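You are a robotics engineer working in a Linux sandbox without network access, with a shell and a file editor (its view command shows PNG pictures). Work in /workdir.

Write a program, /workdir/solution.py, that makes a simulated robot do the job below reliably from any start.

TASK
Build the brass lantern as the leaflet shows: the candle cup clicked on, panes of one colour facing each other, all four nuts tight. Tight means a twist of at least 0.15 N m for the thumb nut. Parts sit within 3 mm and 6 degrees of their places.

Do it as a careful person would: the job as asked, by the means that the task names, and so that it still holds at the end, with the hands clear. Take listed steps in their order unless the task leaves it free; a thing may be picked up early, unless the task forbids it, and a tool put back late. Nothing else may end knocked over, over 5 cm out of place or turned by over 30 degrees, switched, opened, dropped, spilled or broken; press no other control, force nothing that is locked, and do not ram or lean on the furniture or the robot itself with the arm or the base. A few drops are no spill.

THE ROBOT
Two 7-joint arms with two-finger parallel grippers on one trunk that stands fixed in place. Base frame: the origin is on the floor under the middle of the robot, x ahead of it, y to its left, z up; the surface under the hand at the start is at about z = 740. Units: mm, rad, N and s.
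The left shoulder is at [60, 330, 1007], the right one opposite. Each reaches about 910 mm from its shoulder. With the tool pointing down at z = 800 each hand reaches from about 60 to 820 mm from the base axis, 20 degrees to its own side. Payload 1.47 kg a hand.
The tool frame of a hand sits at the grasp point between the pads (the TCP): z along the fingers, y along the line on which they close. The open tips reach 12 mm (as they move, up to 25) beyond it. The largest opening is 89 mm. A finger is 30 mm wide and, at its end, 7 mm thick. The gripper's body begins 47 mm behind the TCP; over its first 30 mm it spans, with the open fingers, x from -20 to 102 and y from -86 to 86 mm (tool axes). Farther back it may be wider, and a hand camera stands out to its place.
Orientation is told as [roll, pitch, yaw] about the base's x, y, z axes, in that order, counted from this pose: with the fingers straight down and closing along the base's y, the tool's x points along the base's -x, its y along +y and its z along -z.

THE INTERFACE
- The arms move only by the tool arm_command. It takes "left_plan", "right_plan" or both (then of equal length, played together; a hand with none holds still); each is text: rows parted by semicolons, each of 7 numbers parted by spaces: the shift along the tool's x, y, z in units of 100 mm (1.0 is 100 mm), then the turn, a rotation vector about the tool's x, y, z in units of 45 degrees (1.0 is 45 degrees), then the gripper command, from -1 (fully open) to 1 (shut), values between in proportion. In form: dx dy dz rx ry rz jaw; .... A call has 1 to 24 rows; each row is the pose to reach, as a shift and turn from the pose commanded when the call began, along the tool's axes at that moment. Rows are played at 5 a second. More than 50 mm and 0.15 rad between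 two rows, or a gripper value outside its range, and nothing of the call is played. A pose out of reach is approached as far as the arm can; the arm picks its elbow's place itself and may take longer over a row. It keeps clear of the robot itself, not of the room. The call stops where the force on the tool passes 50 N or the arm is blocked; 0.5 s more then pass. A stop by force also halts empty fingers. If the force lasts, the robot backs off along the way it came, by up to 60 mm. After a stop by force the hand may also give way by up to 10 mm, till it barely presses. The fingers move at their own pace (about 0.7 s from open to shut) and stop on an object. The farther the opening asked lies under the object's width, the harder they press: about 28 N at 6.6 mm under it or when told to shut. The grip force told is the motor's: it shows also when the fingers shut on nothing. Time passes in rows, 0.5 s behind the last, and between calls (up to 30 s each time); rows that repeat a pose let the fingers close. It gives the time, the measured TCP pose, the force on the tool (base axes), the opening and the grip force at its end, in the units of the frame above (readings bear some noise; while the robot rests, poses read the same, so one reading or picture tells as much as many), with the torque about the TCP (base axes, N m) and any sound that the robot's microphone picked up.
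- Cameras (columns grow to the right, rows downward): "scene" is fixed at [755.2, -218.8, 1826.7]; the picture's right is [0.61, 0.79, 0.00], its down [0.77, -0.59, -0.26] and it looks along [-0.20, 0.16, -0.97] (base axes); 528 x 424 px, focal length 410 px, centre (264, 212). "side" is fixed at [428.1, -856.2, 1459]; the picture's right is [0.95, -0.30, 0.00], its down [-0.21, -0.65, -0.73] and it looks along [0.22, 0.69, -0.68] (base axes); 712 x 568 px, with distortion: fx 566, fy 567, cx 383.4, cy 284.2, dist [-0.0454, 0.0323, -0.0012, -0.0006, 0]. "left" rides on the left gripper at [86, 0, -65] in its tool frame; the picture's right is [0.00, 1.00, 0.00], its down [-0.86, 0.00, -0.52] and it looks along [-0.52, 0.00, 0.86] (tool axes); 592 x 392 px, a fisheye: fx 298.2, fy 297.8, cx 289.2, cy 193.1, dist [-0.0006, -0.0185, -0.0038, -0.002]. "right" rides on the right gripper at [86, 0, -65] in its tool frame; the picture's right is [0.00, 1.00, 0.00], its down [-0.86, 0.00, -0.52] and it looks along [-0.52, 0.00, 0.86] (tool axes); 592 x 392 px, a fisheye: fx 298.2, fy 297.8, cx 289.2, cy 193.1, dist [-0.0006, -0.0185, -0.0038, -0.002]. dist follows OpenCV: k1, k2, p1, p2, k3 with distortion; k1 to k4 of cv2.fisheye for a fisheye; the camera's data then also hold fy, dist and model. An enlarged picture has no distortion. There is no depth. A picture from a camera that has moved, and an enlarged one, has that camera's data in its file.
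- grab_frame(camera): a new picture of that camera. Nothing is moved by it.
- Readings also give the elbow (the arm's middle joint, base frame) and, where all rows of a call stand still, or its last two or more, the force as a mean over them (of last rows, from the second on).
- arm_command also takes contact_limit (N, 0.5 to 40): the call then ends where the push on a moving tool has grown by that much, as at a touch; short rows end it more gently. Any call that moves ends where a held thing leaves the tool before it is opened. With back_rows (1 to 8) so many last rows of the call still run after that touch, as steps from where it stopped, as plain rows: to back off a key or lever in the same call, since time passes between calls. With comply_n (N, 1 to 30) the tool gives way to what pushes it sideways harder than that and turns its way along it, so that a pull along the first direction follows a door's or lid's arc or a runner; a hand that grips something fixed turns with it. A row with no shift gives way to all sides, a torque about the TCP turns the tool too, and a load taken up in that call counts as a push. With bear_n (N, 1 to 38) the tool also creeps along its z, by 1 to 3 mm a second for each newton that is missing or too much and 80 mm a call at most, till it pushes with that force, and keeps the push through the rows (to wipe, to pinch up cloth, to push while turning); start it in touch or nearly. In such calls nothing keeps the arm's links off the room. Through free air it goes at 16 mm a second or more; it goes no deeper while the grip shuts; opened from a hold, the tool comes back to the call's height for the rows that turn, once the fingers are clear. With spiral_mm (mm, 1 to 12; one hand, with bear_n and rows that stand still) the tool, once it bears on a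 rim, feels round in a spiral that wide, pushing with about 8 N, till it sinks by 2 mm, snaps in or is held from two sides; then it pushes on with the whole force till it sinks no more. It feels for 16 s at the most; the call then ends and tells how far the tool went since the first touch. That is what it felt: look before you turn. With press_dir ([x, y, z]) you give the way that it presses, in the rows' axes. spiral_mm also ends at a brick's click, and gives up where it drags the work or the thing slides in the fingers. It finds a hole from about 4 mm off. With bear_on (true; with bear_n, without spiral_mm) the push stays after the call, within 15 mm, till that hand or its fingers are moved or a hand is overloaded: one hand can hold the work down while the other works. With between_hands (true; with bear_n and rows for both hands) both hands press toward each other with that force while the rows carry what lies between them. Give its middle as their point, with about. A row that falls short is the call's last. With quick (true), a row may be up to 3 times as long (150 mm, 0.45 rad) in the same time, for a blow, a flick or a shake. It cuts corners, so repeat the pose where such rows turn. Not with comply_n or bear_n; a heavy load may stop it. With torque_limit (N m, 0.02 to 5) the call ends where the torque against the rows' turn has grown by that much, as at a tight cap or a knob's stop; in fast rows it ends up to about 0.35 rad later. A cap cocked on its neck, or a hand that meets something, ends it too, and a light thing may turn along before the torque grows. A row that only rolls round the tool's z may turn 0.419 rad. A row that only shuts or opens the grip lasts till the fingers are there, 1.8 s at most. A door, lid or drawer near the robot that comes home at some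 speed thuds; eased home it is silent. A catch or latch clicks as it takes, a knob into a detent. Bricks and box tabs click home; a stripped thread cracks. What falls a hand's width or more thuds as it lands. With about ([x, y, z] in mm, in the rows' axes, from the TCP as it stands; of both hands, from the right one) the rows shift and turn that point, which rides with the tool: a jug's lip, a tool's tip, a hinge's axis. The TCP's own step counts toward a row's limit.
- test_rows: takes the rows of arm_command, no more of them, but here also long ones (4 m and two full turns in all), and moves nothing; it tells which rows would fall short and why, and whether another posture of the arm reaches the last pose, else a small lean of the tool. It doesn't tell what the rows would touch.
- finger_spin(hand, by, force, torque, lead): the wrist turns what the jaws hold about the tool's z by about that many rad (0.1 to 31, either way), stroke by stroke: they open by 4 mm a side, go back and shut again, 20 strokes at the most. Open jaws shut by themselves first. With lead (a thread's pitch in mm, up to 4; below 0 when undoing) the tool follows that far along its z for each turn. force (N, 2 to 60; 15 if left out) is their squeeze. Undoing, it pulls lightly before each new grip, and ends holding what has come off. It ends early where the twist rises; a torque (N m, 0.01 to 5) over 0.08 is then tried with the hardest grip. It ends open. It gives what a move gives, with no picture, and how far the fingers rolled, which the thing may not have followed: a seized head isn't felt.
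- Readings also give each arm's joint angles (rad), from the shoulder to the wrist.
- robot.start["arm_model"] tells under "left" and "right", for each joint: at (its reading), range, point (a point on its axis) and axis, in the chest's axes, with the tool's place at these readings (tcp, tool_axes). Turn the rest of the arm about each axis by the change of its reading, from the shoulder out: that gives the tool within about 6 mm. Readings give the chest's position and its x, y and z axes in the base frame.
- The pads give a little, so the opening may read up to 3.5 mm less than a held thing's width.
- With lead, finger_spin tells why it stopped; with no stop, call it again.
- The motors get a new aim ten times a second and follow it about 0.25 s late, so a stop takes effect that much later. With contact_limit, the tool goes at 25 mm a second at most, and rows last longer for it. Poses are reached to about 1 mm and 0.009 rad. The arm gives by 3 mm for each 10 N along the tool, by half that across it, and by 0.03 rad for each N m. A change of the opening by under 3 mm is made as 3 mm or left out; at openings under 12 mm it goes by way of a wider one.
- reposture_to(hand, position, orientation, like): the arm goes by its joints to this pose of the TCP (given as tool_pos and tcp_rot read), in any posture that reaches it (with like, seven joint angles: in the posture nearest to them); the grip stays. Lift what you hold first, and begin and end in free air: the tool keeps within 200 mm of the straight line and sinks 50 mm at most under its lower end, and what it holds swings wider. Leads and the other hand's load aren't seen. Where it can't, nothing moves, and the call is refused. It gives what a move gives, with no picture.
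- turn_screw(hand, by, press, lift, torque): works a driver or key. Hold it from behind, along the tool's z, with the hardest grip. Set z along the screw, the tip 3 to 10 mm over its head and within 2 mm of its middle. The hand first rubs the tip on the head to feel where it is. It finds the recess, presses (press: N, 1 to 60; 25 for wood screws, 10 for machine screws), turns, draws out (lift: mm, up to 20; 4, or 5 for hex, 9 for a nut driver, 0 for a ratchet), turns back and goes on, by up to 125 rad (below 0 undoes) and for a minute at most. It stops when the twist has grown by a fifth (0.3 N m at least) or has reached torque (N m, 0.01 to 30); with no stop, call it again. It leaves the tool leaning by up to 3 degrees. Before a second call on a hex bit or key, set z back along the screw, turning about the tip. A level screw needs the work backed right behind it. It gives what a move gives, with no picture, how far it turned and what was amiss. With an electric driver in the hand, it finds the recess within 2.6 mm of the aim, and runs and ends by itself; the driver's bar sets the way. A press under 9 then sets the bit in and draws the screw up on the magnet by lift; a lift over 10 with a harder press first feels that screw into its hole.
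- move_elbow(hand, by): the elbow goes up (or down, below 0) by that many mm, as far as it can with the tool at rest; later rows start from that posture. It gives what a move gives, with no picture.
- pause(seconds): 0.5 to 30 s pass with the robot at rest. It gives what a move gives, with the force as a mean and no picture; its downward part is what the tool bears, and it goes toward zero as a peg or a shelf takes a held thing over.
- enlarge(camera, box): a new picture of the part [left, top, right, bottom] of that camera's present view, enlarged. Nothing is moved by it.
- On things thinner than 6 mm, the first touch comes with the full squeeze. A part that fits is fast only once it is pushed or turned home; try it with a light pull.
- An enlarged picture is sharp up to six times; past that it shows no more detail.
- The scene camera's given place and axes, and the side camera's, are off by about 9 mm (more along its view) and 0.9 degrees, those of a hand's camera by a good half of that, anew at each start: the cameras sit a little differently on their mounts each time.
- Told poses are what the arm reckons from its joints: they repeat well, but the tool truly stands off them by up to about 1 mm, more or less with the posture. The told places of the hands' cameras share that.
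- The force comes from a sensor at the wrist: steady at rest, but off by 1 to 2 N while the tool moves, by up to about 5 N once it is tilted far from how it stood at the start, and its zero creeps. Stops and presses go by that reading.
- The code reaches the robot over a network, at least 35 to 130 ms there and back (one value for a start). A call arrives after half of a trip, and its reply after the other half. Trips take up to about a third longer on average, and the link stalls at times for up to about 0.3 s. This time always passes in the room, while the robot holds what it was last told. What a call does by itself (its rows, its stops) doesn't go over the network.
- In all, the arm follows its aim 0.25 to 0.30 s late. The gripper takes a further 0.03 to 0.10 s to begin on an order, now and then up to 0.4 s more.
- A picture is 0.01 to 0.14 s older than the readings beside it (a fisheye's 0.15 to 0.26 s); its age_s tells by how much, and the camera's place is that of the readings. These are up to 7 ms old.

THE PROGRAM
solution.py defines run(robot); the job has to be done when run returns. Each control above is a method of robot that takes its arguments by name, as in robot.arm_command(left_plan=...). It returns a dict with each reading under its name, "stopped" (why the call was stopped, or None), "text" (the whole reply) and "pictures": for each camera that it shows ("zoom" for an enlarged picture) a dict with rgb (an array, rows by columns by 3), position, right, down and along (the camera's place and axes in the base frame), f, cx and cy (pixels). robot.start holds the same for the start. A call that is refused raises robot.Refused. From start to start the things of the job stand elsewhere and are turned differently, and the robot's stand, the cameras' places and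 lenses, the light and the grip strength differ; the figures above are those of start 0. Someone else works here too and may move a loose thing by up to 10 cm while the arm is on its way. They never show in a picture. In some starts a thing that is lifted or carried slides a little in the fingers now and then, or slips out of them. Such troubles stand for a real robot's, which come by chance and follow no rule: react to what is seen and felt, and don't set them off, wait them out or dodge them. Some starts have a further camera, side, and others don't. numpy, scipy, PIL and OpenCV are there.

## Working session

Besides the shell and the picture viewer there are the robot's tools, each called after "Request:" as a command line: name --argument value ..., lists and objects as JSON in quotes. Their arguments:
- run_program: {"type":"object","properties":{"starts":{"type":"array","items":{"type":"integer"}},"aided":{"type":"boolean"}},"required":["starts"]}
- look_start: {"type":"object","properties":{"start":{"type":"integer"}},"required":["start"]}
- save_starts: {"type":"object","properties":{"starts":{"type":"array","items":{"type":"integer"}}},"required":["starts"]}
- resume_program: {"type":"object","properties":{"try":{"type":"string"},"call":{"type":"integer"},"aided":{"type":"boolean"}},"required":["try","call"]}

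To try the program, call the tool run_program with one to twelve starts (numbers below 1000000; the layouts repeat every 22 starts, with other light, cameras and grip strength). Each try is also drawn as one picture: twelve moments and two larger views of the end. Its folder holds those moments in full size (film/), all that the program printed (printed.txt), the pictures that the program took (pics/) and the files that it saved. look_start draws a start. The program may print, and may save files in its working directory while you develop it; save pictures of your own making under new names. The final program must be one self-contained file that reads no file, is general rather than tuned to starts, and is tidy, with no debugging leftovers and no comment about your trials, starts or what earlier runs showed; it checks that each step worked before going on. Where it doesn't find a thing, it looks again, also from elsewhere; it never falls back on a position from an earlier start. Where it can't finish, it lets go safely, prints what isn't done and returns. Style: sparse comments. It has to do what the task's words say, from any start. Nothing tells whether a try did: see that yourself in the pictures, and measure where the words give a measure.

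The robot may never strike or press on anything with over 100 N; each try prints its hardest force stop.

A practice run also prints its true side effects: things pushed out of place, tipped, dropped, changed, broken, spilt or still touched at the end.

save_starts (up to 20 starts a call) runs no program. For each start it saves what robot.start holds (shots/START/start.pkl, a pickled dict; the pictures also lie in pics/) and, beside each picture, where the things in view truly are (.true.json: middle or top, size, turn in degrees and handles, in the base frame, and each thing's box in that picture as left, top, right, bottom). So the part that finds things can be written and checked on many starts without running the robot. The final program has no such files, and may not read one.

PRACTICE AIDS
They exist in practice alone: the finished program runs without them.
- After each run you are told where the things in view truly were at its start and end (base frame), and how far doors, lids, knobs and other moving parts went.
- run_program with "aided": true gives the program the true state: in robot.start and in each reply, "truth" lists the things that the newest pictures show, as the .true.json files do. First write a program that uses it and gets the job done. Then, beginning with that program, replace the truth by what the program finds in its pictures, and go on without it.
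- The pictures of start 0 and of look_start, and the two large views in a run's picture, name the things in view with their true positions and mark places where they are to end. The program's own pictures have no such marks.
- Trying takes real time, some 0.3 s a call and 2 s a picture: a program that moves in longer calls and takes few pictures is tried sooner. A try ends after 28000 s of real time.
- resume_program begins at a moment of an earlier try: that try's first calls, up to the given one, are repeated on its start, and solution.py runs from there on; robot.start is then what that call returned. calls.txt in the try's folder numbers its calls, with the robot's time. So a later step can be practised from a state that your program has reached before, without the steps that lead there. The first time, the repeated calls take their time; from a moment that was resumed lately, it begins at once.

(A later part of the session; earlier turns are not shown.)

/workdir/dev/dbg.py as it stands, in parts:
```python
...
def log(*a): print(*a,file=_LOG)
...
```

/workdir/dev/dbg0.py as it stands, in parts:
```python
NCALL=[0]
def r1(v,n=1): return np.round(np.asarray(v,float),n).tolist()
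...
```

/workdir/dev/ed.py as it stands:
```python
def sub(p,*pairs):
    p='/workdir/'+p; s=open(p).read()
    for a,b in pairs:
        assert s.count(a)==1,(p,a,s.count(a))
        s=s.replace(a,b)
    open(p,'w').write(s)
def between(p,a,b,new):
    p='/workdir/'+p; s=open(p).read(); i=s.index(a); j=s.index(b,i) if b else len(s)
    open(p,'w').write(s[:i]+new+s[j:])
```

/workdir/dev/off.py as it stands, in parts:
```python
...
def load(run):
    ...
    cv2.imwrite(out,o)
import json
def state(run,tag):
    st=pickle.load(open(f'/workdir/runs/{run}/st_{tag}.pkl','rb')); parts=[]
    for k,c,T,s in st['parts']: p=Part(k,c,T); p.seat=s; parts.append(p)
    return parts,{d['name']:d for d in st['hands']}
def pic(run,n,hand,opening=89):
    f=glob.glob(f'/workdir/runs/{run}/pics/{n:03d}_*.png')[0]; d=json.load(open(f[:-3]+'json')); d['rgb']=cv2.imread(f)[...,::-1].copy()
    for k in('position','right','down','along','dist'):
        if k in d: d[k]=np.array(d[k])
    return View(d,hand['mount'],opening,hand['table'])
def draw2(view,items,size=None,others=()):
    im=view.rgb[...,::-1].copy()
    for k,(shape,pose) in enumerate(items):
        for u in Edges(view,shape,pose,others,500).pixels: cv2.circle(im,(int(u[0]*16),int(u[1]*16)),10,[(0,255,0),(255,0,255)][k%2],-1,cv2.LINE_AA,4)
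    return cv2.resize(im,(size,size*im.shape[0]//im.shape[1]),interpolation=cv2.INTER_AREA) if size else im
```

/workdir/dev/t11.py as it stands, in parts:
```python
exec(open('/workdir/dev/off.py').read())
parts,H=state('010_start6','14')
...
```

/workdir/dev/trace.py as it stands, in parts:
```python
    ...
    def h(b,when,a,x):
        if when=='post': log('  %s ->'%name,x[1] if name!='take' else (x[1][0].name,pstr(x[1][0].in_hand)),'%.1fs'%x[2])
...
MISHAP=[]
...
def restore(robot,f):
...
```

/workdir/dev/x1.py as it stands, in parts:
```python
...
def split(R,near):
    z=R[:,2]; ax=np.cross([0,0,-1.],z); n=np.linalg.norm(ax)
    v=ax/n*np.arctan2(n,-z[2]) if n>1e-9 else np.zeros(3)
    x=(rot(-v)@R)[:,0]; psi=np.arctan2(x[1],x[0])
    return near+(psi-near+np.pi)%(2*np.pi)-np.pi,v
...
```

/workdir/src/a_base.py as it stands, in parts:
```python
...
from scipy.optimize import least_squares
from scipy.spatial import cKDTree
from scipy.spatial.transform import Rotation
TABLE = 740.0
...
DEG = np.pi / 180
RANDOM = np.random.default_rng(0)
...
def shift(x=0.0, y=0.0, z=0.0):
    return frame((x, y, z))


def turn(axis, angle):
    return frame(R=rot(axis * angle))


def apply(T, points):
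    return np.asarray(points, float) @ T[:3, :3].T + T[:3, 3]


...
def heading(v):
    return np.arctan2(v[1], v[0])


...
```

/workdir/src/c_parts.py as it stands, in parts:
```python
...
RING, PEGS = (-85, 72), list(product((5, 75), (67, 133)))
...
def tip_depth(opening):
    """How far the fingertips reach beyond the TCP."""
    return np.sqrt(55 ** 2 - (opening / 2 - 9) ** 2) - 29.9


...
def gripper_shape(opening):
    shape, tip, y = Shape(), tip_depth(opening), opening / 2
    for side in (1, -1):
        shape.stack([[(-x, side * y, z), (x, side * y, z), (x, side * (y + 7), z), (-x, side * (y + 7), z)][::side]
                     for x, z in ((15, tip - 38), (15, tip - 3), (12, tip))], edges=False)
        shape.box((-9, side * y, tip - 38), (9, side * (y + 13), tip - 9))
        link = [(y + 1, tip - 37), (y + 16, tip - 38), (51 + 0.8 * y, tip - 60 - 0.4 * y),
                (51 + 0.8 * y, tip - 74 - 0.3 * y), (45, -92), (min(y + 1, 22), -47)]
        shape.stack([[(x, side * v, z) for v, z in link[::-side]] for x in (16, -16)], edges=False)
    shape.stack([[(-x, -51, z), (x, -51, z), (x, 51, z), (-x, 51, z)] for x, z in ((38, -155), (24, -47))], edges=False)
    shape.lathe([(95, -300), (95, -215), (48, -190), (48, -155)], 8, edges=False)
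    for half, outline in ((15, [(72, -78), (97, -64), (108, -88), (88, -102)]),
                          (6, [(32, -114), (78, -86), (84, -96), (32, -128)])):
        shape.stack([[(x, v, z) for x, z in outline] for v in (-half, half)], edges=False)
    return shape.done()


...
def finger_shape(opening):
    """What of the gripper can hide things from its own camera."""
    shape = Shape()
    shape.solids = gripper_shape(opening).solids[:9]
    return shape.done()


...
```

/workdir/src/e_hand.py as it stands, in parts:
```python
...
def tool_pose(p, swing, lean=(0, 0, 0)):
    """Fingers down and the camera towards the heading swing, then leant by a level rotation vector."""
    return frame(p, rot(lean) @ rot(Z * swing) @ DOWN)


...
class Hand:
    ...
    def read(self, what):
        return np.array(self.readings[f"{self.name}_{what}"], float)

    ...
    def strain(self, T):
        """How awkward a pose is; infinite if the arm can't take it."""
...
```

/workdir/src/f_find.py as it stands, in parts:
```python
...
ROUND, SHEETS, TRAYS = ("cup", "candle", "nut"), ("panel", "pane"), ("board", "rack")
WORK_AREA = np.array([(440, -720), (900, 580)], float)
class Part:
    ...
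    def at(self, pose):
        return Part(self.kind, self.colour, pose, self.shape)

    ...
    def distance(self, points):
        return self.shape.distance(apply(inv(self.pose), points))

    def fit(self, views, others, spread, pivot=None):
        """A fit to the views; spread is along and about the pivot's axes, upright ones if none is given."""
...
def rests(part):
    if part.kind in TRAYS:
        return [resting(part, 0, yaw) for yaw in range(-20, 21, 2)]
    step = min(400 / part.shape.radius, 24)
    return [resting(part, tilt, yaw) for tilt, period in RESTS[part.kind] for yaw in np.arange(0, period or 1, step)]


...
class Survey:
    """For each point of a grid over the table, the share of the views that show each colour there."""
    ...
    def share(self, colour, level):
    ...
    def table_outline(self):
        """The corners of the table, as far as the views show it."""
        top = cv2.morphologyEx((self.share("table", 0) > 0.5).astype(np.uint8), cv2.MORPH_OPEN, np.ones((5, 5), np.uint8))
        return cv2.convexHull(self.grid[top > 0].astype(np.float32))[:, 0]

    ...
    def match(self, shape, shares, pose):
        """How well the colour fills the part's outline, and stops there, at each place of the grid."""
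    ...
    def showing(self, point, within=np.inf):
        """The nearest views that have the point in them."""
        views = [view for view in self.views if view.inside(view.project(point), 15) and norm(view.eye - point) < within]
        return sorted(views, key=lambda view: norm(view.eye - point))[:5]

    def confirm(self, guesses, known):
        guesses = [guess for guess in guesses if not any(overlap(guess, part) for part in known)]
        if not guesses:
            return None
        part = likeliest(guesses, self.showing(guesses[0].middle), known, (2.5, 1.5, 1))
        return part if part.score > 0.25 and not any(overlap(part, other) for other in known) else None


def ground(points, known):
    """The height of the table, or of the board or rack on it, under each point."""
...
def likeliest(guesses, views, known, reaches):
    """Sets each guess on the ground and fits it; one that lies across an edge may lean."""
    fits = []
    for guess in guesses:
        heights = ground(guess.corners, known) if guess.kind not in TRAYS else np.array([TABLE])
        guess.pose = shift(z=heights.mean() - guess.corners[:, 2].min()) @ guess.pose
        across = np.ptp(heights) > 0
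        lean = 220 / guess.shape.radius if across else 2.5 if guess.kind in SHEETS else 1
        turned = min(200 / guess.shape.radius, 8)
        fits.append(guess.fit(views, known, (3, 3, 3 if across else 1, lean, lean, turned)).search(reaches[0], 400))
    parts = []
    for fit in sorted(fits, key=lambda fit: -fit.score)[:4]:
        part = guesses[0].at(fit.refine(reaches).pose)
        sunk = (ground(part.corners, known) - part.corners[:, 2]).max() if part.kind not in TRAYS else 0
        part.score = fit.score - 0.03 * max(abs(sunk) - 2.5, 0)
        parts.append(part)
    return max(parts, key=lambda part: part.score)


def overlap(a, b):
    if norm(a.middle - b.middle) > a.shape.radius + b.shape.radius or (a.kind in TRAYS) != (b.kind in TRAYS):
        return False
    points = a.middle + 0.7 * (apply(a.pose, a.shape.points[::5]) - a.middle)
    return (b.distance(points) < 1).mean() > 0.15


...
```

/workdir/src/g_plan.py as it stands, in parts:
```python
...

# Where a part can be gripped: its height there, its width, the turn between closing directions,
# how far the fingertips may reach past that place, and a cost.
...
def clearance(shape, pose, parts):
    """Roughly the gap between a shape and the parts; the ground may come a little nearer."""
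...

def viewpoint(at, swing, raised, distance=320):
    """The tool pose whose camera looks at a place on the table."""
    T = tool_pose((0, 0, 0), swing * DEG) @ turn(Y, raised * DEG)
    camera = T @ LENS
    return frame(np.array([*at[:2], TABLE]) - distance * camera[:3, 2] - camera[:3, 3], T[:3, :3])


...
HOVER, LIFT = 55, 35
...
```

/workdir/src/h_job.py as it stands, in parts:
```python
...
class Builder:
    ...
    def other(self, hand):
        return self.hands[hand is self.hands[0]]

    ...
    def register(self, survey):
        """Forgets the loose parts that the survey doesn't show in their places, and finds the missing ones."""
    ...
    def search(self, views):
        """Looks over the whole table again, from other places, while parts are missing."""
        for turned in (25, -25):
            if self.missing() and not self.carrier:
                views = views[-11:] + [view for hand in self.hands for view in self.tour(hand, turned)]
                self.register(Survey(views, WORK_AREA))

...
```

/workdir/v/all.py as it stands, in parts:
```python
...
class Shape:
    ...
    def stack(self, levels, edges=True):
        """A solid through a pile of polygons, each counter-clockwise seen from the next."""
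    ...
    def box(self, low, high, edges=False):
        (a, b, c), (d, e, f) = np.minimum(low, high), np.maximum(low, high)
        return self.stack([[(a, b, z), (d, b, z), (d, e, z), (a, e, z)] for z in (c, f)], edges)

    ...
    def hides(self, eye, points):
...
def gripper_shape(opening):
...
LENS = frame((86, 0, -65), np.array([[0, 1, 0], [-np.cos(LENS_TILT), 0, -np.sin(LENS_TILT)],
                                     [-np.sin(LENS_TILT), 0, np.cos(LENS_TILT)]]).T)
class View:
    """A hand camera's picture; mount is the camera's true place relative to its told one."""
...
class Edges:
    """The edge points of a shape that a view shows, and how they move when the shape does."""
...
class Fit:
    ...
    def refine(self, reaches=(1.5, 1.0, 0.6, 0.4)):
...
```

```bash
cd /workdir; for s in 0 3 4; do echo == $s; grep "P nut" runs/013_start$s/log.txt | head -4; grep "P nut" runs/013_start$s/log.txt | tail -4 | sed 's/^/  last/'; awk '/STEP 15/,0' runs/013_start$s/log.txt | grep "STEP\|sight nut\|take ->\|confirm\|screw_down\|lower" | cut -c1-170; done
```

```text
== 0
    P nut brass [622.8, -550.1, 752.3] 0.74 tilt 90 
    P nut brass [548.0, -534.9, 753.5] 0.65 tilt 41 
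    P nut brass [634.5, -331.5, 761.5] 0.58 tilt 90 
    P nut brass [792.7, -391.1, 755.0] 0.43 tilt 0 
  last    P nut brass [622.8, -550.1, 752.3] 0.74 tilt 90 
  last    P nut brass [548.0, -534.9, 753.5] 0.65 tilt 41 
  last    P nut brass [634.5, -331.5, 761.5] 0.58 tilt 90 
  last    P nut brass [792.7, -391.1, 755.0] 0.43 tilt 0 
STEP 15 fit_on ('nut', 'brass')
  sight nut [564.4, -532.5, 753.2] R[74.4, -60.4, -60.5] scores [0.54, 0.54, 0.28, 0.31] 
  sight nut [564.0, -532.8, 753.1] R[74.6, -60.9, -60.5] scores [0.5, 0.5, 0.43, 0.5] 
  take -> ('right', '[-6.8, 0.0, 33.6] R[-82.5, 107.5, -38.5]') 26.9s
  sight nut [546.2, -605.8, 740.3] R[-0.2, -0.1, 0.0] scores [0.76, 0.76, 0.41, 0.38] 
  sight nut [546.4, -606.1, 740.0] R[-0.1, -0.2, 0.0] scores [0.77, 0.77, 0.33, 0.37] 
  take -> ('right', '[0.0, -0.0, 34.0] R[173.9, -46.6, 0.0]') 19.6s
  lower -> 6.222739267297019 10.8s
  screw_down -> True 448.9s
  confirm nut [0.52] best 0.52 [0.1, -0.3, 0.3] R[0.1, 0.0, -0.0] n [159, 161] 
STEP 16 fit_on ('nut', 'brass')
  sight nut [624.8, -534.5, 753.1] R[90.2, -6.0, -6.0] scores [0.6, 0.6, 0.6, 0.6] 
  take -> ('right', '[-13.8, -0.0, 33.6] R[-97.5, 97.5, -45.5]') 24.2s
  sight nut [620.2, -600.0, 740.4] R[-0.2, -0.1, 0.0] scores [0.75, 0.75, 0.4, 0.35] 
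  sight nut [620.3, -600.1, 740.3] R[-0.1, -0.2, 0.0] scores [0.75, 0.75, 0.42, 0.37] 
  take -> ('right', '[0.0, -0.0, 34.0] R[173.9, -46.6, 0.0]') 21.7s
  lower -> 6.442814451659707 10.0s
  screw_down -> True 787.3s
  confirm nut [0.45] best 0.45 [0.0, 0.0, 0.1] R[-0.0, -0.0, 0.0] n [154, 160] 
STEP 17 fit_on ('nut', 'brass')
  sight nut [687.9, -394.7, 762.1] R[12.0, -121.1, -121.6] scores [0.51, 0.52, 0.34, 0.52] 
  take -> ('right', '[11.6, 0.0, 35.8] R[-104.1, -104.1, 37.9]') 13.3s
  sight nut [685.7, -378.6, 749.3] R[-0.1, -0.2, 0.0] scores [0.71, 0.71, 0.35, 0.36] 
  sight nut [685.7, -378.6, 749.2] R[-0.0, -0.2, 0.0] scores [0.72, 0.72, 0.3, 0.36] 
  take -> ('right', '[0.0, -0.0, 34.0] R[180.0, 0.0, 0.0]') 18.7s
  lower -> 6.35245240298649 8.9s
  screw_down -> True 296.4s
  confirm nut [0.62] best 0.62 [0.2, 0.1, 0.4] R[-0.0, 0.1, 0.0] n [161, 164] 
STEP 18 fit_on ('nut', 'brass')
  sight nut [811.7, -400.7, 752.8] R[54.8, -88.2, -88.1] scores [0.57, 0.36, 0.2, 0.57] 
  sight nut [811.8, -400.7, 753.2] R[54.8, -88.6, -88.1] scores [0.63, 0.63, 0.63, 0.63] 
  take -> ('right', '[-6.8, 0.0, 33.6] R[-111.7, 85.7, -52.1]') 16.4s
  sight nut [697.4, -377.8, 749.3] R[-0.2, 0.1, 150.2] scores [0.71, 0.71, 0.38, 0.35] 
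  take -> ('right', '[-0.0, 0.0, 34.0] R[46.6, -173.9, -0.0]') 9.8s
  lower -> 6.466100007315367 4.6s
  screw_down -> True 217.0s
  confirm nut [0.65] best 0.65 [0.0, -0.2, -0.0] R[-0.0, -0.1, -0.0] n [157, 34] 
STEP 19 put_down ()
STEP 19 stand_clear ()
== 3
    P nut brass [683.9, -448.6, 752.4] 0.74 tilt 90 
    P nut brass [810.0, -238.6, 752.9] 0.72 tilt 89 
    P nut brass [554.0, -476.8, 753.4] 0.65 tilt 90 
    P nut brass [522.3, -247.2, 760.3] 0.63 tilt 67 
  last    P nut brass [683.9, -448.6, 752.4] 0.74 tilt 90 
  last    P nut brass [810.0, -238.6, 752.9] 0.72 tilt 89 
  last    P nut brass [554.0, -476.8, 753.4] 0.65 tilt 90 
  last    P nut brass [522.3, -247.2, 760.3] 0.63 tilt 67 
STEP 15 fit_on ('nut', 'brass')
  sight nut [563.9, -490.0, 753.5] R[36.8, -105.4, -104.7] scores [0.62, 0.62, 0.62, 0.62] 
  take -> ('right', '[-6.8, 0.0, 33.6] R[-111.7, 85.7, -52.1]') 14.7s
  sight nut [577.5, -498.5, 740.5] R[-0.2, -0.1, 134.9] scores [0.78, 0.78, 0.44, 0.47] 
  take -> ('right', '[-0.0, 0.0, 34.0] R[46.6, -173.9, -0.0]') 13.4s
  lower -> 6.827332628693561 11.1s
  screw_down -> True 476.4s
  confirm nut [0.47] best 0.47 [0.8, -0.2, 0.7] R[-0.0, 0.1, 0.0] n [165, 164] 
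STEP 16 fit_on ('nut', 'brass')
  sight nut [583.9, -390.3, 749.5] R[0.1, -0.2, 0.0] scores [0.78, 0.79, 0.45, 0.43] 
  sight nut [584.0, -390.2, 749.4] R[0.1, -0.2, 0.0] scores [0.79, 0.79, 0.46, 0.41] 
  take -> ('right', '[0.0, -0.0, 34.0] R[180.0, 0.0, 0.0]') 19.9s
  lower -> 7.385172638047026 7.2s
  screw_down -> True 368.5s
  confirm nut [0.49] best 0.49 [-0.9, 0.3, 0.8] R[0.0, -0.1, 0.0] n [162, 151] 
STEP 17 fit_on ('nut', 'brass')
  sight nut [689.2, -433.8, 753.6] R[89.5, -15.4, -15.2] scores [0.54, 0.54, 0.54, 0.54] 
  take -> ('right', '[-13.8, -0.0, 33.6] R[-97.5, 97.5, -45.5]') 21.8s
  sight nut [672.4, -499.6, 740.6] R[-0.0, -0.2, -0.3] scores [0.79, 0.78, 0.44, 0.4] 
  take -> ('right', '[0.0, -0.0, 34.0] R[178.5, -23.5, 0.0]') 17.8s
  lower -> 7.149487881712858 13.7s
  screw_down -> True 454.2s
  confirm nut [0.57] best 0.57 [-0.5, 0.9, 1.0] R[-0.0, -0.1, 0.0] n [163, 159] 
STEP 18 fit_on ('nut', 'brass')
  sight nut [817.8, -224.6, 753.1] R[87.7, -21.9, -22.1] scores [0.62, 0.63, 0.62, 0.28] 
  take -> ('right', '[11.6, 0.0, 35.8] R[-104.1, -104.1, 37.9]') 16.9s
  sight nut [698.1, -282.4, 749.6] R[0.1, -0.1, 0.0] scores [0.75, 0.76, 0.42, 0.4] 
  take -> ('right', '[0.0, -0.0, 34.0] R[180.0, 0.0, 0.0]') 16.9s
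  lower -> 5.124031855315719 8.2s
  screw_down -> True 314.2s
  confirm nut [0.65] best 0.65 [0.1, 0.1, -0.0] R[0.0, 0.0, 0.0] n [163, 74] 
STEP 19 put_down ()
STEP 19 stand_clear ()
== 4
    P nut brass [726.1, -382.1, 761.6] 0.74 tilt 90 
    P nut brass [569.3, -625.2, 753.5] 0.63 tilt 144 
    P nut brass [605.3, -386.9, 761.6] 0.61 tilt 90 
    P nut brass [593.3, -536.1, 761.0] 0.60 tilt 90 
  last    P nut brass [723.3, -383.0, 761.2] 0.74 tilt 90 
  last    P nut brass [569.3, -625.2, 753.5] 0.63 tilt 144 
  last    P nut brass [614.1, -419.1, 761.4] 0.61 tilt 90 
  last    P nut brass [578.5, -534.7, 765.1] 0.60 tilt 0 
```

```bash
cd /workdir; for s in 0 2 3 4; do echo == $s; grep "confirm" runs/013_start$s/log.txt | cut -c10-150 | grep -v nut; done
```

```text
== 0
 cup [0.36, 0.36] best 0.36 [0.1, 0.1, 0.3] R[0.0, 0.1, 0.0] n [266, 186] truth d[-1.0, -0.0, -0.2] yaw 19.0 tilt 0 z[764.0, 791.0]
 candle [0.76] best 0.76 [-0.2, 0.2, 0.1] R[-0.0, 0.0, -0.0] n [116, 93] truth d[-1.2, -0.2, -0.1] yaw -150.0 tilt 0 z[776.0, 836.0]
 post [0.61] best 0.61 [0.3, -0.3, 0.0] R[0.0, -0.0, -0.1] n [224, 473] truth d[-0.8, -1.0, -0.2] yaw -41.0 tilt 0 z[764.0, 874.0]
 post [0.68] best 0.68 [-0.1, 0.2, -0.1] R[-0.0, 0.0, -0.0] n [206, 487] truth d[-0.3, -1.2, -0.6] yaw -41.0 tilt 0 z[764.0, 874.0]
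 post [0.63] best 0.63 [-0.1, 0.2, -0.1] R[-0.0, -0.0, 0.0] n [228, 485] truth d[-1.9, -0.4, -0.5] yaw -41.0 tilt 0 z[764.0, 874.0]
 post [0.64] best 0.64 [0.3, -0.1, -0.1] R[0.0, -0.0, 0.3] n [224, 421] truth d[-0.7, -0.7, -0.1] yaw -41.0 tilt 0 z[764.0, 874.0]
 panel [0.37, 0.36, 0.2, 0.22, 0.23, 0.22, 0.22, 0.27] best 0.37 [-0.6, -0.8, -1.3] R[0.1, 0.0, -0.1] n [82, 166] truth d[-0.5, -1.1, -1.8] y
 panel [0.43, 0.43, 0.3, 0.19, 0.17, 0.19, 0.23, 0.29] best 0.43 [-0.4, -0.4, 1.0] R[-0.3, 0.0, -0.2] n [93, 209] truth d[-0.2, 0.9, 0.9] yaw
 panel [0.49] best 0.49 [0.2, -0.2, -0.2] R[-0.1, -0.1, 0.3] n [64, 168] truth d[2.3, 0.4, -0.2] yaw -130.0 tilt 0 z[764.0, 800.0]
 panel [0.49] best 0.49 [-1.2, -0.2, 0.8] R[-0.2, 0.0, -0.0] n [104, 196] truth d[1.3, 0.1, 1.0] yaw -41.0 tilt 0 z[764.0, 800.0]
 pane [0.72] best 0.72 [-0.0, 0.1, -0.0] R[-0.1, 0.0, 0.1] n [95, 115] truth d[-0.7, 0.2, 0.4] yaw 49.0 tilt 0 z[800.0, 872.0]
 pane [0.71] best 0.71 [0.1, -0.2, 0.1] R[-0.2, -0.1, 0.1] n [97, 105] truth d[0.5, 1.7, 0.5] yaw -41.0 tilt 0 z[800.0, 872.0]
 pane [0.69] best 0.69 [-0.0, 0.3, -0.0] R[-0.4, 0.0, -0.0] n [100, 115] truth d[0.9, 0.4, 0.2] yaw 49.0 tilt 0 z[800.0, 872.0]
 pane [0.66] best 0.66 [0.1, 0.1, -0.0] R[-0.2, -0.1, 0.0] n [97, 83] truth d[0.7, 1.0, 0.2] yaw -41.0 tilt 0 z[800.0, 872.0]
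 roof [0.74] best 0.74 [0.4, 0.2, 0.6] R[-0.1, -0.0, 0.3] n [405] truth d[-1.3, -0.3, 0.3] yaw -130.0 tilt 0 z[874.0, 948.0]
== 2
 cup [0.47] best 0.47 [0.1, 0.1, 0.2] R[0.0, 0.1, -0.0] n [262, 184] truth d[-1.6, -1.1, -2.4] yaw -61.0 tilt 0 z[764.0, 791.0]
 candle [0.81] best 0.81 [-0.3, -0.0, 0.2] R[-0.0, -0.1, 0.0] n [118, 100] truth d[-1.8, -0.5, -1.8] yaw 29.0 tilt 0 z[776.0, 836.0]
 post [0.64] best 0.64 [0.2, 0.4, -0.2] R[0.0, 0.0, 0.3] n [218, 462] truth d[-1.2, -1.4, -2.2] yaw -16.0 tilt 0 z[764.0, 874.0]
 post [0.63] best 0.63 [0.2, -0.1, 0.2] R[0.1, -0.0, -0.1] n [181, 483] truth d[-0.5, -1.1, -1.9] yaw -16.0 tilt 0 z[764.0, 874.0]
 post [0.61] best 0.61 [-0.4, 0.3, -0.4] R[0.1, 0.0, -0.2] n [215, 473] truth d[-0.7, -2.0, -2.5] yaw -16.0 tilt 0 z[764.0, 874.0]
 post [0.6] best 0.60 [-0.1, -0.3, -0.0] R[-0.0, -0.1, -0.0] n [198, 433] truth d[-2.1, 0.8, -2.1] yaw -106.0 tilt 0 z[764.0, 874.0]
 panel [0.28, 0.34, 0.17, 0.26, 0.16, 0.18, 0.5, 0.51] best 0.51 [-0.1, -0.0, 35.0] R[0.0, -0.1, -0.6] n [49, 195] truth d[-0.2, -0.3, -0.6] 
== 3
 cup [0.49] best 0.49 [0.1, -0.0, 0.1] R[0.0, 0.0, 0.0] n [261, 239] truth d[-0.0, -0.5, 0.1] yaw 48.0 tilt 0 z[764.0, 791.0]
 candle [0.84] best 0.84 [0.4, 0.0, 0.1] R[-0.0, 0.0, -0.0] n [116, 128] truth d[0.3, -1.1, 0.6] yaw -93.0 tilt 0 z[776.0, 836.0]
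 post [0.68] best 0.68 [0.2, -0.2, -0.0] R[0.0, -0.0, -0.1] n [205, 480] truth d[-1.1, -0.9, -0.1] yaw -49.0 tilt 0 z[764.0, 874.0]
 post [0.69] best 0.69 [-0.2, -0.2, -0.1] R[-0.0, -0.0, 0.1] n [190, 488] truth d[-0.7, -0.8, -0.3] yaw -49.0 tilt 0 z[764.0, 874.0]
 post [0.64] best 0.64 [-0.2, 0.0, -0.1] R[-0.0, 0.0, 0.3] n [208, 482] truth d[-0.4, -1.1, 0.1] yaw -48.0 tilt 0 z[764.0, 874.0]
 post [0.65] best 0.65 [0.0, -0.2, 0.1] R[0.0, -0.0, -0.4] n [207, 457] truth d[-0.4, -0.3, 0.3] yaw -49.0 tilt 0 z[764.0, 874.0]
 panel [0.68] best 0.68 [-0.6, 0.1, -0.8] R[-0.0, 0.0, 0.5] n [82, 161] truth d[0.8, -0.1, -0.4] yaw 42.0 tilt 0 z[764.0, 800.0]
 panel [0.38, 0.37, 0.26, 0.13, 0.12, 0.15, 0.25, 0.25] best 0.38 [-0.4, -0.2, 1.3] R[0.0, -0.0, -0.0] n [50, 185] truth d[-0.1, 0.1, 1.5] ya
 panel [0.58] best 0.58 [-0.3, 0.3, -0.0] R[-0.1, -0.0, 0.3] n [100, 198] truth d[0.6, 0.8, 0.1] yaw 41.0 tilt 0 z[764.0, 800.0]
 panel [0.59] best 0.59 [-0.3, -0.7, -1.3] R[0.1, -0.0, 0.4] n [48, 170] truth d[0.4, 0.6, -1.0] yaw -48.0 tilt 0 z[764.0, 800.0]
 pane [0.74] best 0.74 [0.0, -0.0, -0.1] R[0.3, -0.0, 0.4] n [73, 117] truth d[0.4, -0.5, 0.4] yaw -138.0 tilt 0 z[800.0, 872.0]
 pane [0.7] best 0.70 [-0.1, 0.4, -0.1] R[-0.0, 0.1, 0.3] n [98, 109] truth d[-0.3, 0.3, 0.8] yaw 132.0 tilt 0 z[800.0, 872.0]
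 pane [0.67] best 0.67 [0.0, 0.1, -0.3] R[0.6, -0.1, -0.1] n [72, 112] truth d[0.5, 0.8, -0.2] yaw -138.0 tilt 0 z[800.0, 872.0]
 pane [0.79] best 0.79 [0.1, 0.0, 0.8] R[-0.4, -0.1, 0.2] n [99, 90] truth d[-0.2, 0.8, 1.4] yaw 131.0 tilt 0 z[800.0, 872.0]
 roof [0.76] best 0.76 [-0.5, -0.9, 0.8] R[-0.1, 0.1, 0.1] n [406] truth d[-0.3, -0.2, 0.9] yaw -138.0 tilt 0 z[874.0, 948.0]
== 4
 cup [0.39, 0.39] best 0.39 [0.1, 0.0, 0.2] R[0.0, -0.0, -0.0] n [265, 197] truth d[-0.2, 0.6, 0.3] yaw -33.0 tilt 0 z[764.0, 791.0]
 candle [0.81] best 0.81 [0.2, 0.2, 0.1] R[-0.0, 0.0, 0.0] n [118, 114] truth d[-1.2, 0.0, 0.7] yaw -63.0 tilt 0 z[776.0, 836.0]
 post [0.64] best 0.64 [0.1, 0.2, -0.0] R[-0.0, 0.0, 0.1] n [225, 477] truth d[-1.3, 1.0, -0.3] yaw -36.0 tilt 0 z[764.0, 874.0]
 post [0.66] best 0.66 [0.2, -0.2, 0.1] R[0.0, 0.0, -0.1] n [198, 487] truth d[-0.1, 0.0, 0.4] yaw -36.0 tilt 0 z[764.0, 874.0]
 post [0.66] best 0.66 [0.1, -0.1, 0.0] R[0.0, 0.0, 0.1] n [224, 485] truth d[-1.1, 0.4, -0.0] yaw -36.0 tilt 0 z[764.0, 874.0]
 post [0.63] best 0.63 [0.1, 0.0, -0.2] R[-0.1, -0.1, -0.0] n [215, 407] truth d[-0.2, 0.4, -0.0] yaw -36.0 tilt 0 z[764.0, 874.0]
 panel [0.35, 0.3, 0.22, 0.13, 0.14, 0.15, 0.14, 0.19] best 0.35 [0.1, 0.2, -0.4] R[0.1, -0.0, 0.4] n [79, 164] truth d[-0.4, 0.7, -0.4] yaw 
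 panel [0.52] best 0.52 [0.2, -0.6, -1.4] R[0.0, 0.0, -0.6] n [91, 169] truth d[-1.0, 0.8, -0.9] yaw 143.0 tilt 0 z[764.0, 800.0]
 panel [0.46] best 0.46 [0.7, 0.3, -0.5] R[-0.0, 0.0, 0.4] n [89, 162] truth d[0.9, 1.2, 0.1] yaw -126.0 tilt 0 z[764.0, 800.0]
 panel [0.5] best 0.50 [-1.1, 1.1, 1.3] R[0.2, -0.1, 0.1] n [126, 201] truth d[1.0, -0.8, 1.6] yaw -36.0 tilt 0 z[764.0, 800.0]
 pane [0.71] best 0.71 [0.0, 0.0, -0.1] R[0.3, -0.1, -0.4] n [100, 114] truth d[1.1, 1.6, 0.3] yaw -127.0 tilt 0 z[800.0, 872.0]
 pane [0.71] best 0.71 [-0.1, 0.2, 0.8] R[0.1, 0.2, 0.3] n [100, 112] truth d[0.3, -0.2, 1.3] yaw -36.0 tilt 0 z[800.0, 872.0]
```

```bash
cd /workdir; cat dev/dbg0.py | head -20; python3 - <<'E'
exec(open('/workdir/dev/ed.py').read())
between('dev/off.py','import json',None,'''import json
class Stub: pass
_tr=open('/workdir/dev/trace.py').read(); import pickle as _pk; NCALL=[0]; MISHAP=[]
exec(_tr[_tr.index('def _enc'):])
def state(run,tag): return restore(None,f'{run}/st_{tag}.pkl')
def picfile(run,n):
    fs=[f for f in sorted(glob.glob(f'/workdir/runs/{run}/pics/*.png'),key=lambda f:int(f.split('/')[-1].split('_')[0])) if '/000_' not in f]
    rows=[l.split() for l in open(f'/workdir/runs/{run}/views.txt')]
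    return {int(r[0]):(f,r[1],float(r[2])) for r,f in zip(rows[::-1],fs[::-1])}[n]
def pic(run,n,b):
    f,name,opening=picfile(run,n); d=json.load(open(f[:-3]+'json')); d['rgb']=cv2.imread(f)[...,::-1].copy()
    for k in('position','right','down','along','dist'):
        if k in d: d[k]=np.array(d[k])
    hand=b.hands[name=='right']; v=View(d,hand.mount,opening,hand.table); v.n=n
    return v
def draw2(view,items,size=None,others=()):
    im=view.rgb[...,::-1].copy()
    for k,(shape,pose) in enumerate(items):
        for u in Edges(view,shape,pose,others,500).pixels: cv2.circle(im,(int(u[0]*16),int(u[1]*16)),10,[(0,255,0),(255,0,255)][k%2],-1,cv2.LINE_AA,4)
    return cv2.resize(im,(size,size*im.shape[0]//im.shape[1]),interpolation=cv2.INTER_AREA) if size else im
''')
E
cat > dev/t12.py <<'E'
exec(open('/workdir/dev/off.py').read())
import re
run='013_start2'
L=open(f'/workdir/runs/{run}/log.txt').read().split('\n')
for tag in (119,134,149,164,179,194,209,224):
    b=state(run,f'm{tag}'); h=b.hands[1]
    l=[x for x in L if x.startswith(f'  #{tag-1} ')][0]
    p=np.array(eval(re.search(r'-> (\[.*?\])',l).group(1))); T=h.pose.copy(); back=T[:3,3].copy(); T[:3,3]=p
    g=gripper_shape(round(h.opening))
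    lows=[apply(T,s[2])[:,2].min() for s in g.solids]
    print(tag,l[:30],p,'z axis',r1(T[:3,2],2),'x',r1(T[:3,0],2),'y',r1(T[:3,1],2),'lows',r1(lows),'short',r1(55-norm(back-p)))
    print('    ',[(q.kind,r1(clearance(g,T,[q]))) for q in b.parts if clearance(g,T,[q])<8])
E
python3 dev/t12.py; grep -h "crack\|thud\|click\|snap" runs/013*/log.txt | sed 's/.*q\[//' | cut -c1-150 | sort | uniq -c | head
```

```text
NCALL=[0]
def r1(v,n=1): return np.round(np.asarray(v,float),n).tolist()
def pstr(T): return '%s R%s'%(r1(T[:3,3]),r1(rotvec(T)/DEG))
def draw(view,items,others=(),name=None):
    im=view.rgb[...,::-1].copy()
    for k,(shape,pose) in enumerate(items):
        e=Edges(view,shape,pose,[o for o in others if o[0] is not shape],500)
        for u in e.pixels: cv2.circle(im,(int(u[0]*16),int(u[1]*16)),10,[(0,255,0),(255,0,255),(0,255,255)][k%3],-1,cv2.LINE_AA,4)
    if name: cv2.imwrite('d%03d_%s.jpg'%(NCALL[0],name),im,[1,92])
    return im
def truth(readings,name): return [t for t in readings['truth'] if t['name']==name]
def tpose(t): return shift(*t['centre'][:2],t['foot_top_z'][0])@turn(Z,t['yaw']*DEG)
119   #118 318s/530 r arm_c n8 {'c [ 686.9 -328.9  776.5] z axis [0.18, 0.74, -0.65] x [0.15, 0.63, 0.76] y [0.97, -0.23, -0.0] lows [751.5, 751.5, 759.9, 751.6, 751.6, 760.1, 788.5, 848.8, 848.8, 843.1, 881.8, 874.7] short 7.3
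     [('board', 7.5), ('nut', 4.7)]
134   #133 351s/577 r arm_c n8 {'c [ 687.  -331.1  776.2] z axis [0.18, 0.74, -0.65] x [0.15, 0.63, 0.76] y [0.97, -0.24, 0.0] lows [751.3, 751.3, 759.7, 751.1, 751.1, 759.5, 788.0, 847.9, 847.9, 842.3, 881.5, 874.2] short 5.3
     [('board', 7.2), ('roof', 7.6), ('nut', 3.6)]
149   #148 385s/630 r arm_c n8 {'c [ 686.4 -329.4  776.1] z axis [0.18, 0.74, -0.65] x [0.15, 0.63, 0.76] y [0.97, -0.23, -0.0] lows [751.1, 751.1, 759.6, 751.2, 751.2, 759.7, 788.0, 847.8, 847.8, 842.3, 881.4, 874.1] short 6.7
     [('board', 7.1), ('roof', 7.4), ('nut', 4.0)]
164   #163 419s/676 r arm_c n8 {'c [ 686.8 -329.   776.3] z axis [0.18, 0.74, -0.64] x [0.15, 0.63, 0.76] y [0.97, -0.24, 0.0] lows [751.3, 751.3, 759.8, 751.3, 751.3, 759.8, 788.2, 847.6, 847.6, 842.2, 881.6, 874.2] short 7.0
     [('board', 7.3), ('roof', 7.5), ('nut', 4.5)]
179   #178 452s/729 r arm_c n8 {'c [ 686.8 -330.5  776. ] z axis [0.18, 0.74, -0.64] x [0.16, 0.62, 0.76] y [0.97, -0.24, -0.0] lows [750.9, 750.9, 759.3, 751.1, 751.1, 759.5, 787.7, 847.2, 847.2, 841.8, 881.3, 873.9] short 7.7
     [('board', 6.9), ('roof', 7.0), ('nut', 3.5)]
194   #193 486s/786 r arm_c n8 {'c [ 686.8 -330.8  776.3] z axis [0.18, 0.74, -0.65] x [0.15, 0.63, 0.76] y [0.97, -0.23, 0.0] lows [751.3, 751.3, 759.7, 751.3, 751.3, 759.7, 788.5, 848.7, 848.7, 842.9, 881.7, 874.5] short 5.8
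     [('board', 7.3), ('roof', 7.8), ('nut', 3.8)]
209   #208 521s/839 r arm_c n8 {'c [ 686.9 -329.3  776.4] z axis [0.18, 0.74, -0.64] x [0.15, 0.62, 0.77] y [0.97, -0.24, -0.0] lows [751.5, 751.5, 759.9, 751.5, 751.5, 760.0, 788.1, 847.2, 847.2, 842.0, 881.7, 874.2] short 7.9
     [('board', 7.5), ('roof', 7.3), ('nut', 4.2)]
224   #223 555s/887 r arm_c n8 {'c [ 686.3 -330.2  776.3] z axis [0.18, 0.74, -0.65] x [0.16, 0.63, 0.76] y [0.97, -0.24, -0.0] lows [751.2, 751.2, 759.6, 751.3, 751.3, 759.8, 788.4, 849.1, 849.1, 843.2, 881.7, 874.6] short 4.5
     [('board', 7.2), ('roof', 7.7), ('nut', 3.4)]
      1 -0.1, 0.8, -0.1] ['heard: snap', 'stopped in row 1']
      1 -0.4, 0.9, -0.2] ['heard: snap', 'stopped in row 1']
      1 -0.5, 1.0, 0.2] ['heard: snap', 'stopped in row 1']
      1 0.7, 0.9, -0.5] ['heard: snap', 'stopped in row 1']
```

```bash
cd /workdir; python3 - <<'E'
exec(open('/workdir/dev/ed.py').read())
sub('src/c_parts.py',
('''        shape.stack([[(-x, side * y, z), (x, side * y, z), (x, side * (y + 7), z), (-x, side * (y + 7), z)][::side]
                     for x, z in ((15, tip - 38), (15, tip - 3), (12, tip))], edges=False)
''','''        shape.box((-15, side * y, tip - 38), (15, side * (y + 7), tip))
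'''),
('solids[:9]','solids[:7]'))

between('src/g_plan.py','# Where a part can be gripped','def viewpoint','''# A way to grip a part: the place between the fingers, with z towards the wrist and y the closing direction; the
# width there; the turns about z and y; how far the fingertips reach past the place, and stand aside of it; a cost.
Hold = namedtuple("Hold", "place width step pitches reaches asides cost")
Grasp = namedtuple("Grasp", "pose width opening")
ANY = (*range(-160, 161, 10), -5, 5)
ON_END = turn(X, np.pi / 2)
HOLDS = {
    "cup": [Hold(shift(z=19), 27, 15, ANY, (7, 4), (0, 7, -7), 0)],
    "candle": [Hold(shift(z=46), 21, 15, ANY, (12, 7, 3), (0, 7, -7), 0)],
    "post": [Hold(shift(z=96), 18, 90, ANY, (14, 7, 2), (0, 7, -7), 0)],
    "panel": [Hold(shift(z=27), 3, 180, ANY, (9, 3), (0, 7, -7), 0)],
    "pane": [Hold(shift(z=60), 3, 180, ANY, (12, 6), (0, 7, -7), 0)],
    "roof": [Hold(shift(z=58), 24, 15, (0, 5, -5, 10, -10, 20, -20), (9,), (0,), 0)],
    "nut": [Hold(shift(z=18), 24.8, 15, ANY, (9, 6, 3), (0, 3.5, -3.5, 7, -7), 0),
            Hold(shift(z=16.5) @ ON_END, 33, 180, range(0, 360, 10), (7, 4), (0, 7, -7), 1)],
}


@lru_cache(maxsize=None)
def grasps(kind):
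    """Tool poses in the part's own frame, with the widths, openings and costs that go with them."""
    poses, facts = [], []
    for hold in HOLDS[kind]:
        arounds = np.array([hold.place @ tool_pose((0, 0, 0), angle * DEG) for angle in range(0, 360, hold.step)])
        for pitch, (rank, reach), aside in product(hold.pitches, enumerate(hold.reaches), hold.asides):
            if abs(pitch) >= 30 or not aside or hold.cost:
                turned = arounds @ turn(Y, pitch * DEG) @ shift(aside, 0, reach - tip_depth(hold.width))
                for room in (16, 8):
                    cost = hold.cost + 0.08 * rank + 0.015 * abs(aside) + 0.25 * (room < 10)
                    poses.append(turned)
                    facts += [(hold.width, round(max(hold.width + room, 13)), cost)] * len(turned)
    return np.vstack(poses), *np.array(facts).T


def alike(kind, pose):
    """The poses in which the part is just as well placed."""
    step = 15 if kind in ROUND else 180 if kind in SHEETS else 90
    return [pose @ turn(Z, angle * DEG) for angle in range(0, 360, step)]


def clearance(shape, pose, parts):
    """Roughly the gap between a shape and the parts; the ground may come a little nearer."""
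    points = apply(pose, shape.hull)
    gap = points[:, 2].min() - TABLE + 1.5
    for part in parts:
        near = points[norm(points - part.middle, axis=1) < part.shape.radius + 30]
        if len(near) and near[:, 2].min() < part.corners[:, 2].max() + 40:
            theirs = apply(inv(pose) @ part.pose, part.shape.hull)
            gap = min(gap, min(part.distance(near).min(), shape.distance(theirs).min()) + 1.5 * (part.kind in TRAYS))
    return gap


def lowest(poses, widths):
    """The height of the gripper's lowest point at each pose."""
    heights = np.zeros(poses.shape[:-2])
    for width in np.unique(widths):
        corners = gripper_shape(round(width)).corners
        rows = poses[..., widths == width, 2, :]
        heights[..., widths == width] = (rows[..., :3] @ corners[ConvexHull(corners).vertices].T).min(-1) + rows[..., 3]
    return heights


def plan(hand, part, targets, rises, parts, allowed=None, extra=0.0, tries=0):
    """The easiest (cost, grasp, target) that takes the part to one of the targets, or None.

    rises: the heights over the target at which the hand has to be able to hold it. extra: each target's own cost.
    After failed tries it asks for more room and adds a random cost, so as to go another way."""
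    held, others, targets = hand.load is part, [other for other in parts if other is not part], np.array(targets)
    poses, widths, openings, costs = (np.array([v]) for v in (*hand.grasp, 0.0)) if held else grasps(part.kind)
    picks = part.gripped @ poses
    usable = allowed(poses) if allowed else np.ones(len(poses), bool)
    if not held:
        usable &= (abs(picks[:, 2, 1]) < 0.45) & (lowest(picks, widths) > ground(part.corners, parts).min() + 1)
        costs = costs + np.maximum.reduce([hand.strain(T) for T in (picks, picks @ shift(z=-HOVER), shift(z=LIFT) @ picks)])
    index = np.flatnonzero(usable & np.isfinite(costs))
    places = targets[:, None] @ poses[index]
    possible = (abs(places[..., 2, 1]) < 0.2) & (places[..., 2, 2] < -0.15)
    possible &= lowest(places, widths[index]) > ground(targets[:, :3, 3], parts)[:, None] + 1
    totals = np.full(possible.shape, np.inf)
    totals[possible] = np.maximum.reduce([hand.strain(shift(z=rise) @ places[possible]) for rise in (0, *rises)])
    totals += costs[index] + np.reshape(extra, (-1, 1)) + 0.15 * tries * RANDOM.random(len(index))

    @lru_cache(maxsize=None)
    def room_to_pick(i):
        if held:
            return 10
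        room = clearance(gripper_shape(round(openings[i])), picks[i], parts)
        return min(room, clearance(gripper_shape(round(openings[i])), picks[i] @ shift(z=-25), parts)) if room > 2.5 else 0

    @lru_cache(maxsize=None)
    def hidden(i):
        eye = (picks[i] @ shift(z=-HOVER) @ LENS)[:3, 3]
        points = apply(part.pose, part.shape.points[::len(part.shape.points) // 40])
        return np.any([other.shape.hides(*(apply(inv(other.pose), p) for p in (eye, points))) for other in others
                       if norm(other.middle - part.middle) < 200] + [np.zeros(len(points))], 0).mean()

    best, checks = None, 0
    for flat in np.argsort(totals, axis=None):
        k, j = np.unravel_index(flat, totals.shape)
        i = index[j]
        if not totals[k, j] < (best[0] if best else np.inf) or checks + room_to_pick.cache_info().currsize > 900:
            break
        room, shape = room_to_pick(i), gripper_shape(round(openings[i]))
        for rise in (0, 25):
            if room >= 2.5:
                room, checks = min(room, clearance(shape, shift(z=rise) @ places[k, j], others)), checks + 1
        if room >= 2.5:
            cost = totals[k, j] + 0.1 * (1 + tries) * max(5 - room, 0) + 1.5 * max(hidden(i) - 0.3, 0) * (not held)
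            if not best or cost < best[0]:
                best = cost, Grasp(poses[i], widths[i], round(openings[i])), targets[k]
    return best


''')
sub('src/a_base.py',('import cKDTree','import ConvexHull, cKDTree'))

sub('src/f_find.py',
('''        part = guesses[0].at(fit.refine(reaches).pose)
''','''        part = guesses[0].at(fit.refine(reaches).pose)
        if part.kind in TRAYS:
            part.pose = shift(*part.pose[:2, 3], TABLE) @ turn(Z, heading(part.pose[:3, 0]))
'''),
('''        part.score = fit.score - 0.03 * max(abs(sunk) - 2.5, 0)
''','''        part.score = (fit.score - 0.03 * max(abs(sunk) - 2.5, 0)) * (not any(overlap(part, other) for other in known))
'''),
('''        return part if part.score > 0.25 and not any(overlap(part, other) for other in known) else None''',
 '''        return part if part.score > (0.35 if part.kind == "nut" else 0.25) else None'''),
('''    if norm(a.middle - b.middle) > a.shape.radius + b.shape.radius or (a.kind in TRAYS) != (b.kind in TRAYS):
        return False
''','''    if b.kind == "board" and a.kind in ("nut", "cup"):
        return norm(apply(inv(b.pose), a.middle)[:2] - RING) < 16
    if norm(a.middle - b.middle) > a.shape.radius + b.shape.radius or (a.kind in TRAYS) != (b.kind in TRAYS):
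        return False
'''))
E
cat > dev/t13.py <<'E'
exec(open('/workdir/dev/off.py').read())
run=sys.argv[1]; tag=sys.argv[2]
b=state(run,tag); views=[pic(run,n,b) for n in ST['extra']]
print(ST['extra'])
S=Survey(views,WORK_AREA)
_c=Survey.confirm
def conf(self,g,k):
    p=_c(self,g,k)
    if g[0].kind=='nut': print('     try',g[0].kind,r1(g[0].middle),'->',p and (r1(p.middle),round(float(p.score),2),r1(p.pose[:3,2],2)))
    return p
Survey.confirm=conf
t0=time.time(); b.outline=S.table_outline(); b.parts=[]; b.register(S); print(time.time()-t0)
for p in b.parts: print(p.kind,r1(p.middle),'%.2f'%p.score)
E
ls runs/013_start2/st_reg*| head -3;  python3 dev/t13.py 013_start2 reg26
```

```text
runs/013_start2/st_reg129.pkl
runs/013_start2/st_reg144.pkl
runs/013_start2/st_reg159.pkl
[5, 7, 9, 11, 13, 16, 18, 20, 22, 24, 26]
     try nut [719.0, -309.0, 762.9] -> None
     try nut [563.0, -408.0, 759.8] -> None
     try nut [611.0, -231.0, 761.3] -> None
     try nut [617.0, -240.0, 761.3] -> None
     try nut [527.0, 276.0, 759.8] -> None
     try nut [524.0, 249.0, 759.8] -> None
     try nut [524.0, 240.0, 759.8] -> None
     try nut [719.0, -318.0, 761.3] -> None
     try nut [572.0, -408.0, 759.8] -> None
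     try nut [743.0, 222.0, 762.9] -> None
     try nut [743.0, 204.0, 761.3] -> None
     try nut [527.0, 285.0, 759.8] -> None
13.974780321121216
board [644.6, -259.4, 762.5] 0.84
rack [641.9, 302.2, 751.5] 0.61
foot [678.7, 32.9, 815.7] 0.72
roof [685.3, -449.0, 781.8] 0.81
post [649.6, -191.3, 803.1] 0.81
post [718.9, -192.6, 802.3] 0.78
post [649.7, -125.4, 802.6] 0.76
post [719.0, -125.9, 802.7] 0.68
candle [684.8, -205.4, 776.9] 0.99
pane [743.0, 354.7, 783.9] 0.71
pane [614.5, 364.4, 783.1] 0.64
pane [544.7, 369.2, 785.3] 0.82
pane [677.3, 360.4, 782.9] 0.63
cup [560.0, -129.3, 761.2] 0.74
panel [734.6, 235.5, 767.1] 0.64
panel [668.7, 240.3, 766.8] 0.62
panel [602.0, 244.9, 766.8] 0.62
panel [539.1, 249.5, 767.0] 0.60
```

```bash
cd /workdir; python3 - <<'E'
exec(open('/workdir/dev/ed.py').read())
sub('src/f_find.py',('''(0.35 if part.kind == "nut" else 0.25)''','0.25'))
E
cat > dev/t14.py <<'E'
exec(open('/workdir/dev/off.py').read())
run=sys.argv[1]; tag=sys.argv[2]
b=state(run,tag); views=[pic(run,n,b) for n in ST['extra']]
S=Survey(views,np.array([(440, -720), (940, 580)], float))
nut=Part('nut','brass')
poses=[shift(z=TABLE+5)@p for p in rests(nut)]
M=np.array([S.match(nut.shape,lambda l:S.share('brass',l),p) for p in poses]).max(0)
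im=[np.clip(x*255,0,255).astype(np.uint8)[::-1,::-1] for x in (S.share('brass',2),M*1.5,S.share('table',0))]
cv2.imwrite('a.png',cv2.resize(np.vstack(im),None,fx=2.5,fy=2.5,interpolation=cv2.INTER_NEAREST))
far=M*(S.grid[...,0]>820)
known=state(run,'sec0').parts[:-1]
for _ in range(12):
    c=np.unravel_index(far.argmax(),far.shape); g=S.grid[c]
    p=likeliest([nut.at(shift(*g)@q) for q in poses],S.showing(np.r_[g,752]),known,(2.5,1.5,1))
    print(g,far[c].round(2),r1(p.middle),r1(p.pose[:3,2],2),round(p.score,2)); far[norm(S.grid-g,axis=2)<18]=0
E
python3 dev/t14.py 013_start2 reg26
```

```text
[ 929. -222.] 0.57 [936.0, -221.6, 753.7] [0.42, -0.91, -0.0] 0.18
[ 863. -273.] 0.51 [865.4, -269.1, 750.5] [-0.05, 1.0, 0.01] 0.33
[ 929. -336.] 0.48 [936.6, -337.1, 755.4] [-0.57, -0.19, -0.8] 0.15
[ 926. -372.] 0.46 [931.1, -368.3, 753.5] [0.35, 0.94, -0.0] 0.14
[ 890. -294.] 0.45 [887.3, -292.6, 753.9] [-0.58, 0.12, -0.81] 0.2
[ 899. -315.] 0.45 [898.8, -316.8, 753.8] [-0.59, 0.08, -0.8] 0.15
[ 932. -318.] 0.43 [930.3, -314.4, 753.3] [-0.59, -0.03, -0.8] 0.19
[ 914. -357.] 0.42 [916.5, -361.7, 754.3] [-0.18, -0.56, -0.81] 0.17
[ 911. -228.] 0.42 [909.2, -223.7, 752.1] [-0.48, 0.88, -0.01] 0.21
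[ 881. -255.] 0.41 [878.7, -266.1, 751.2] [-1.0, -0.08, -0.0] 0.24
[ 902. -114.] 0.41 [904.8, -108.1, 754.2] [0.53, -0.26, -0.8] 0.15
[ 896. -240.] 0.4 [894.8, -231.2, 752.7] [-0.44, 0.9, -0.01] 0.18
```

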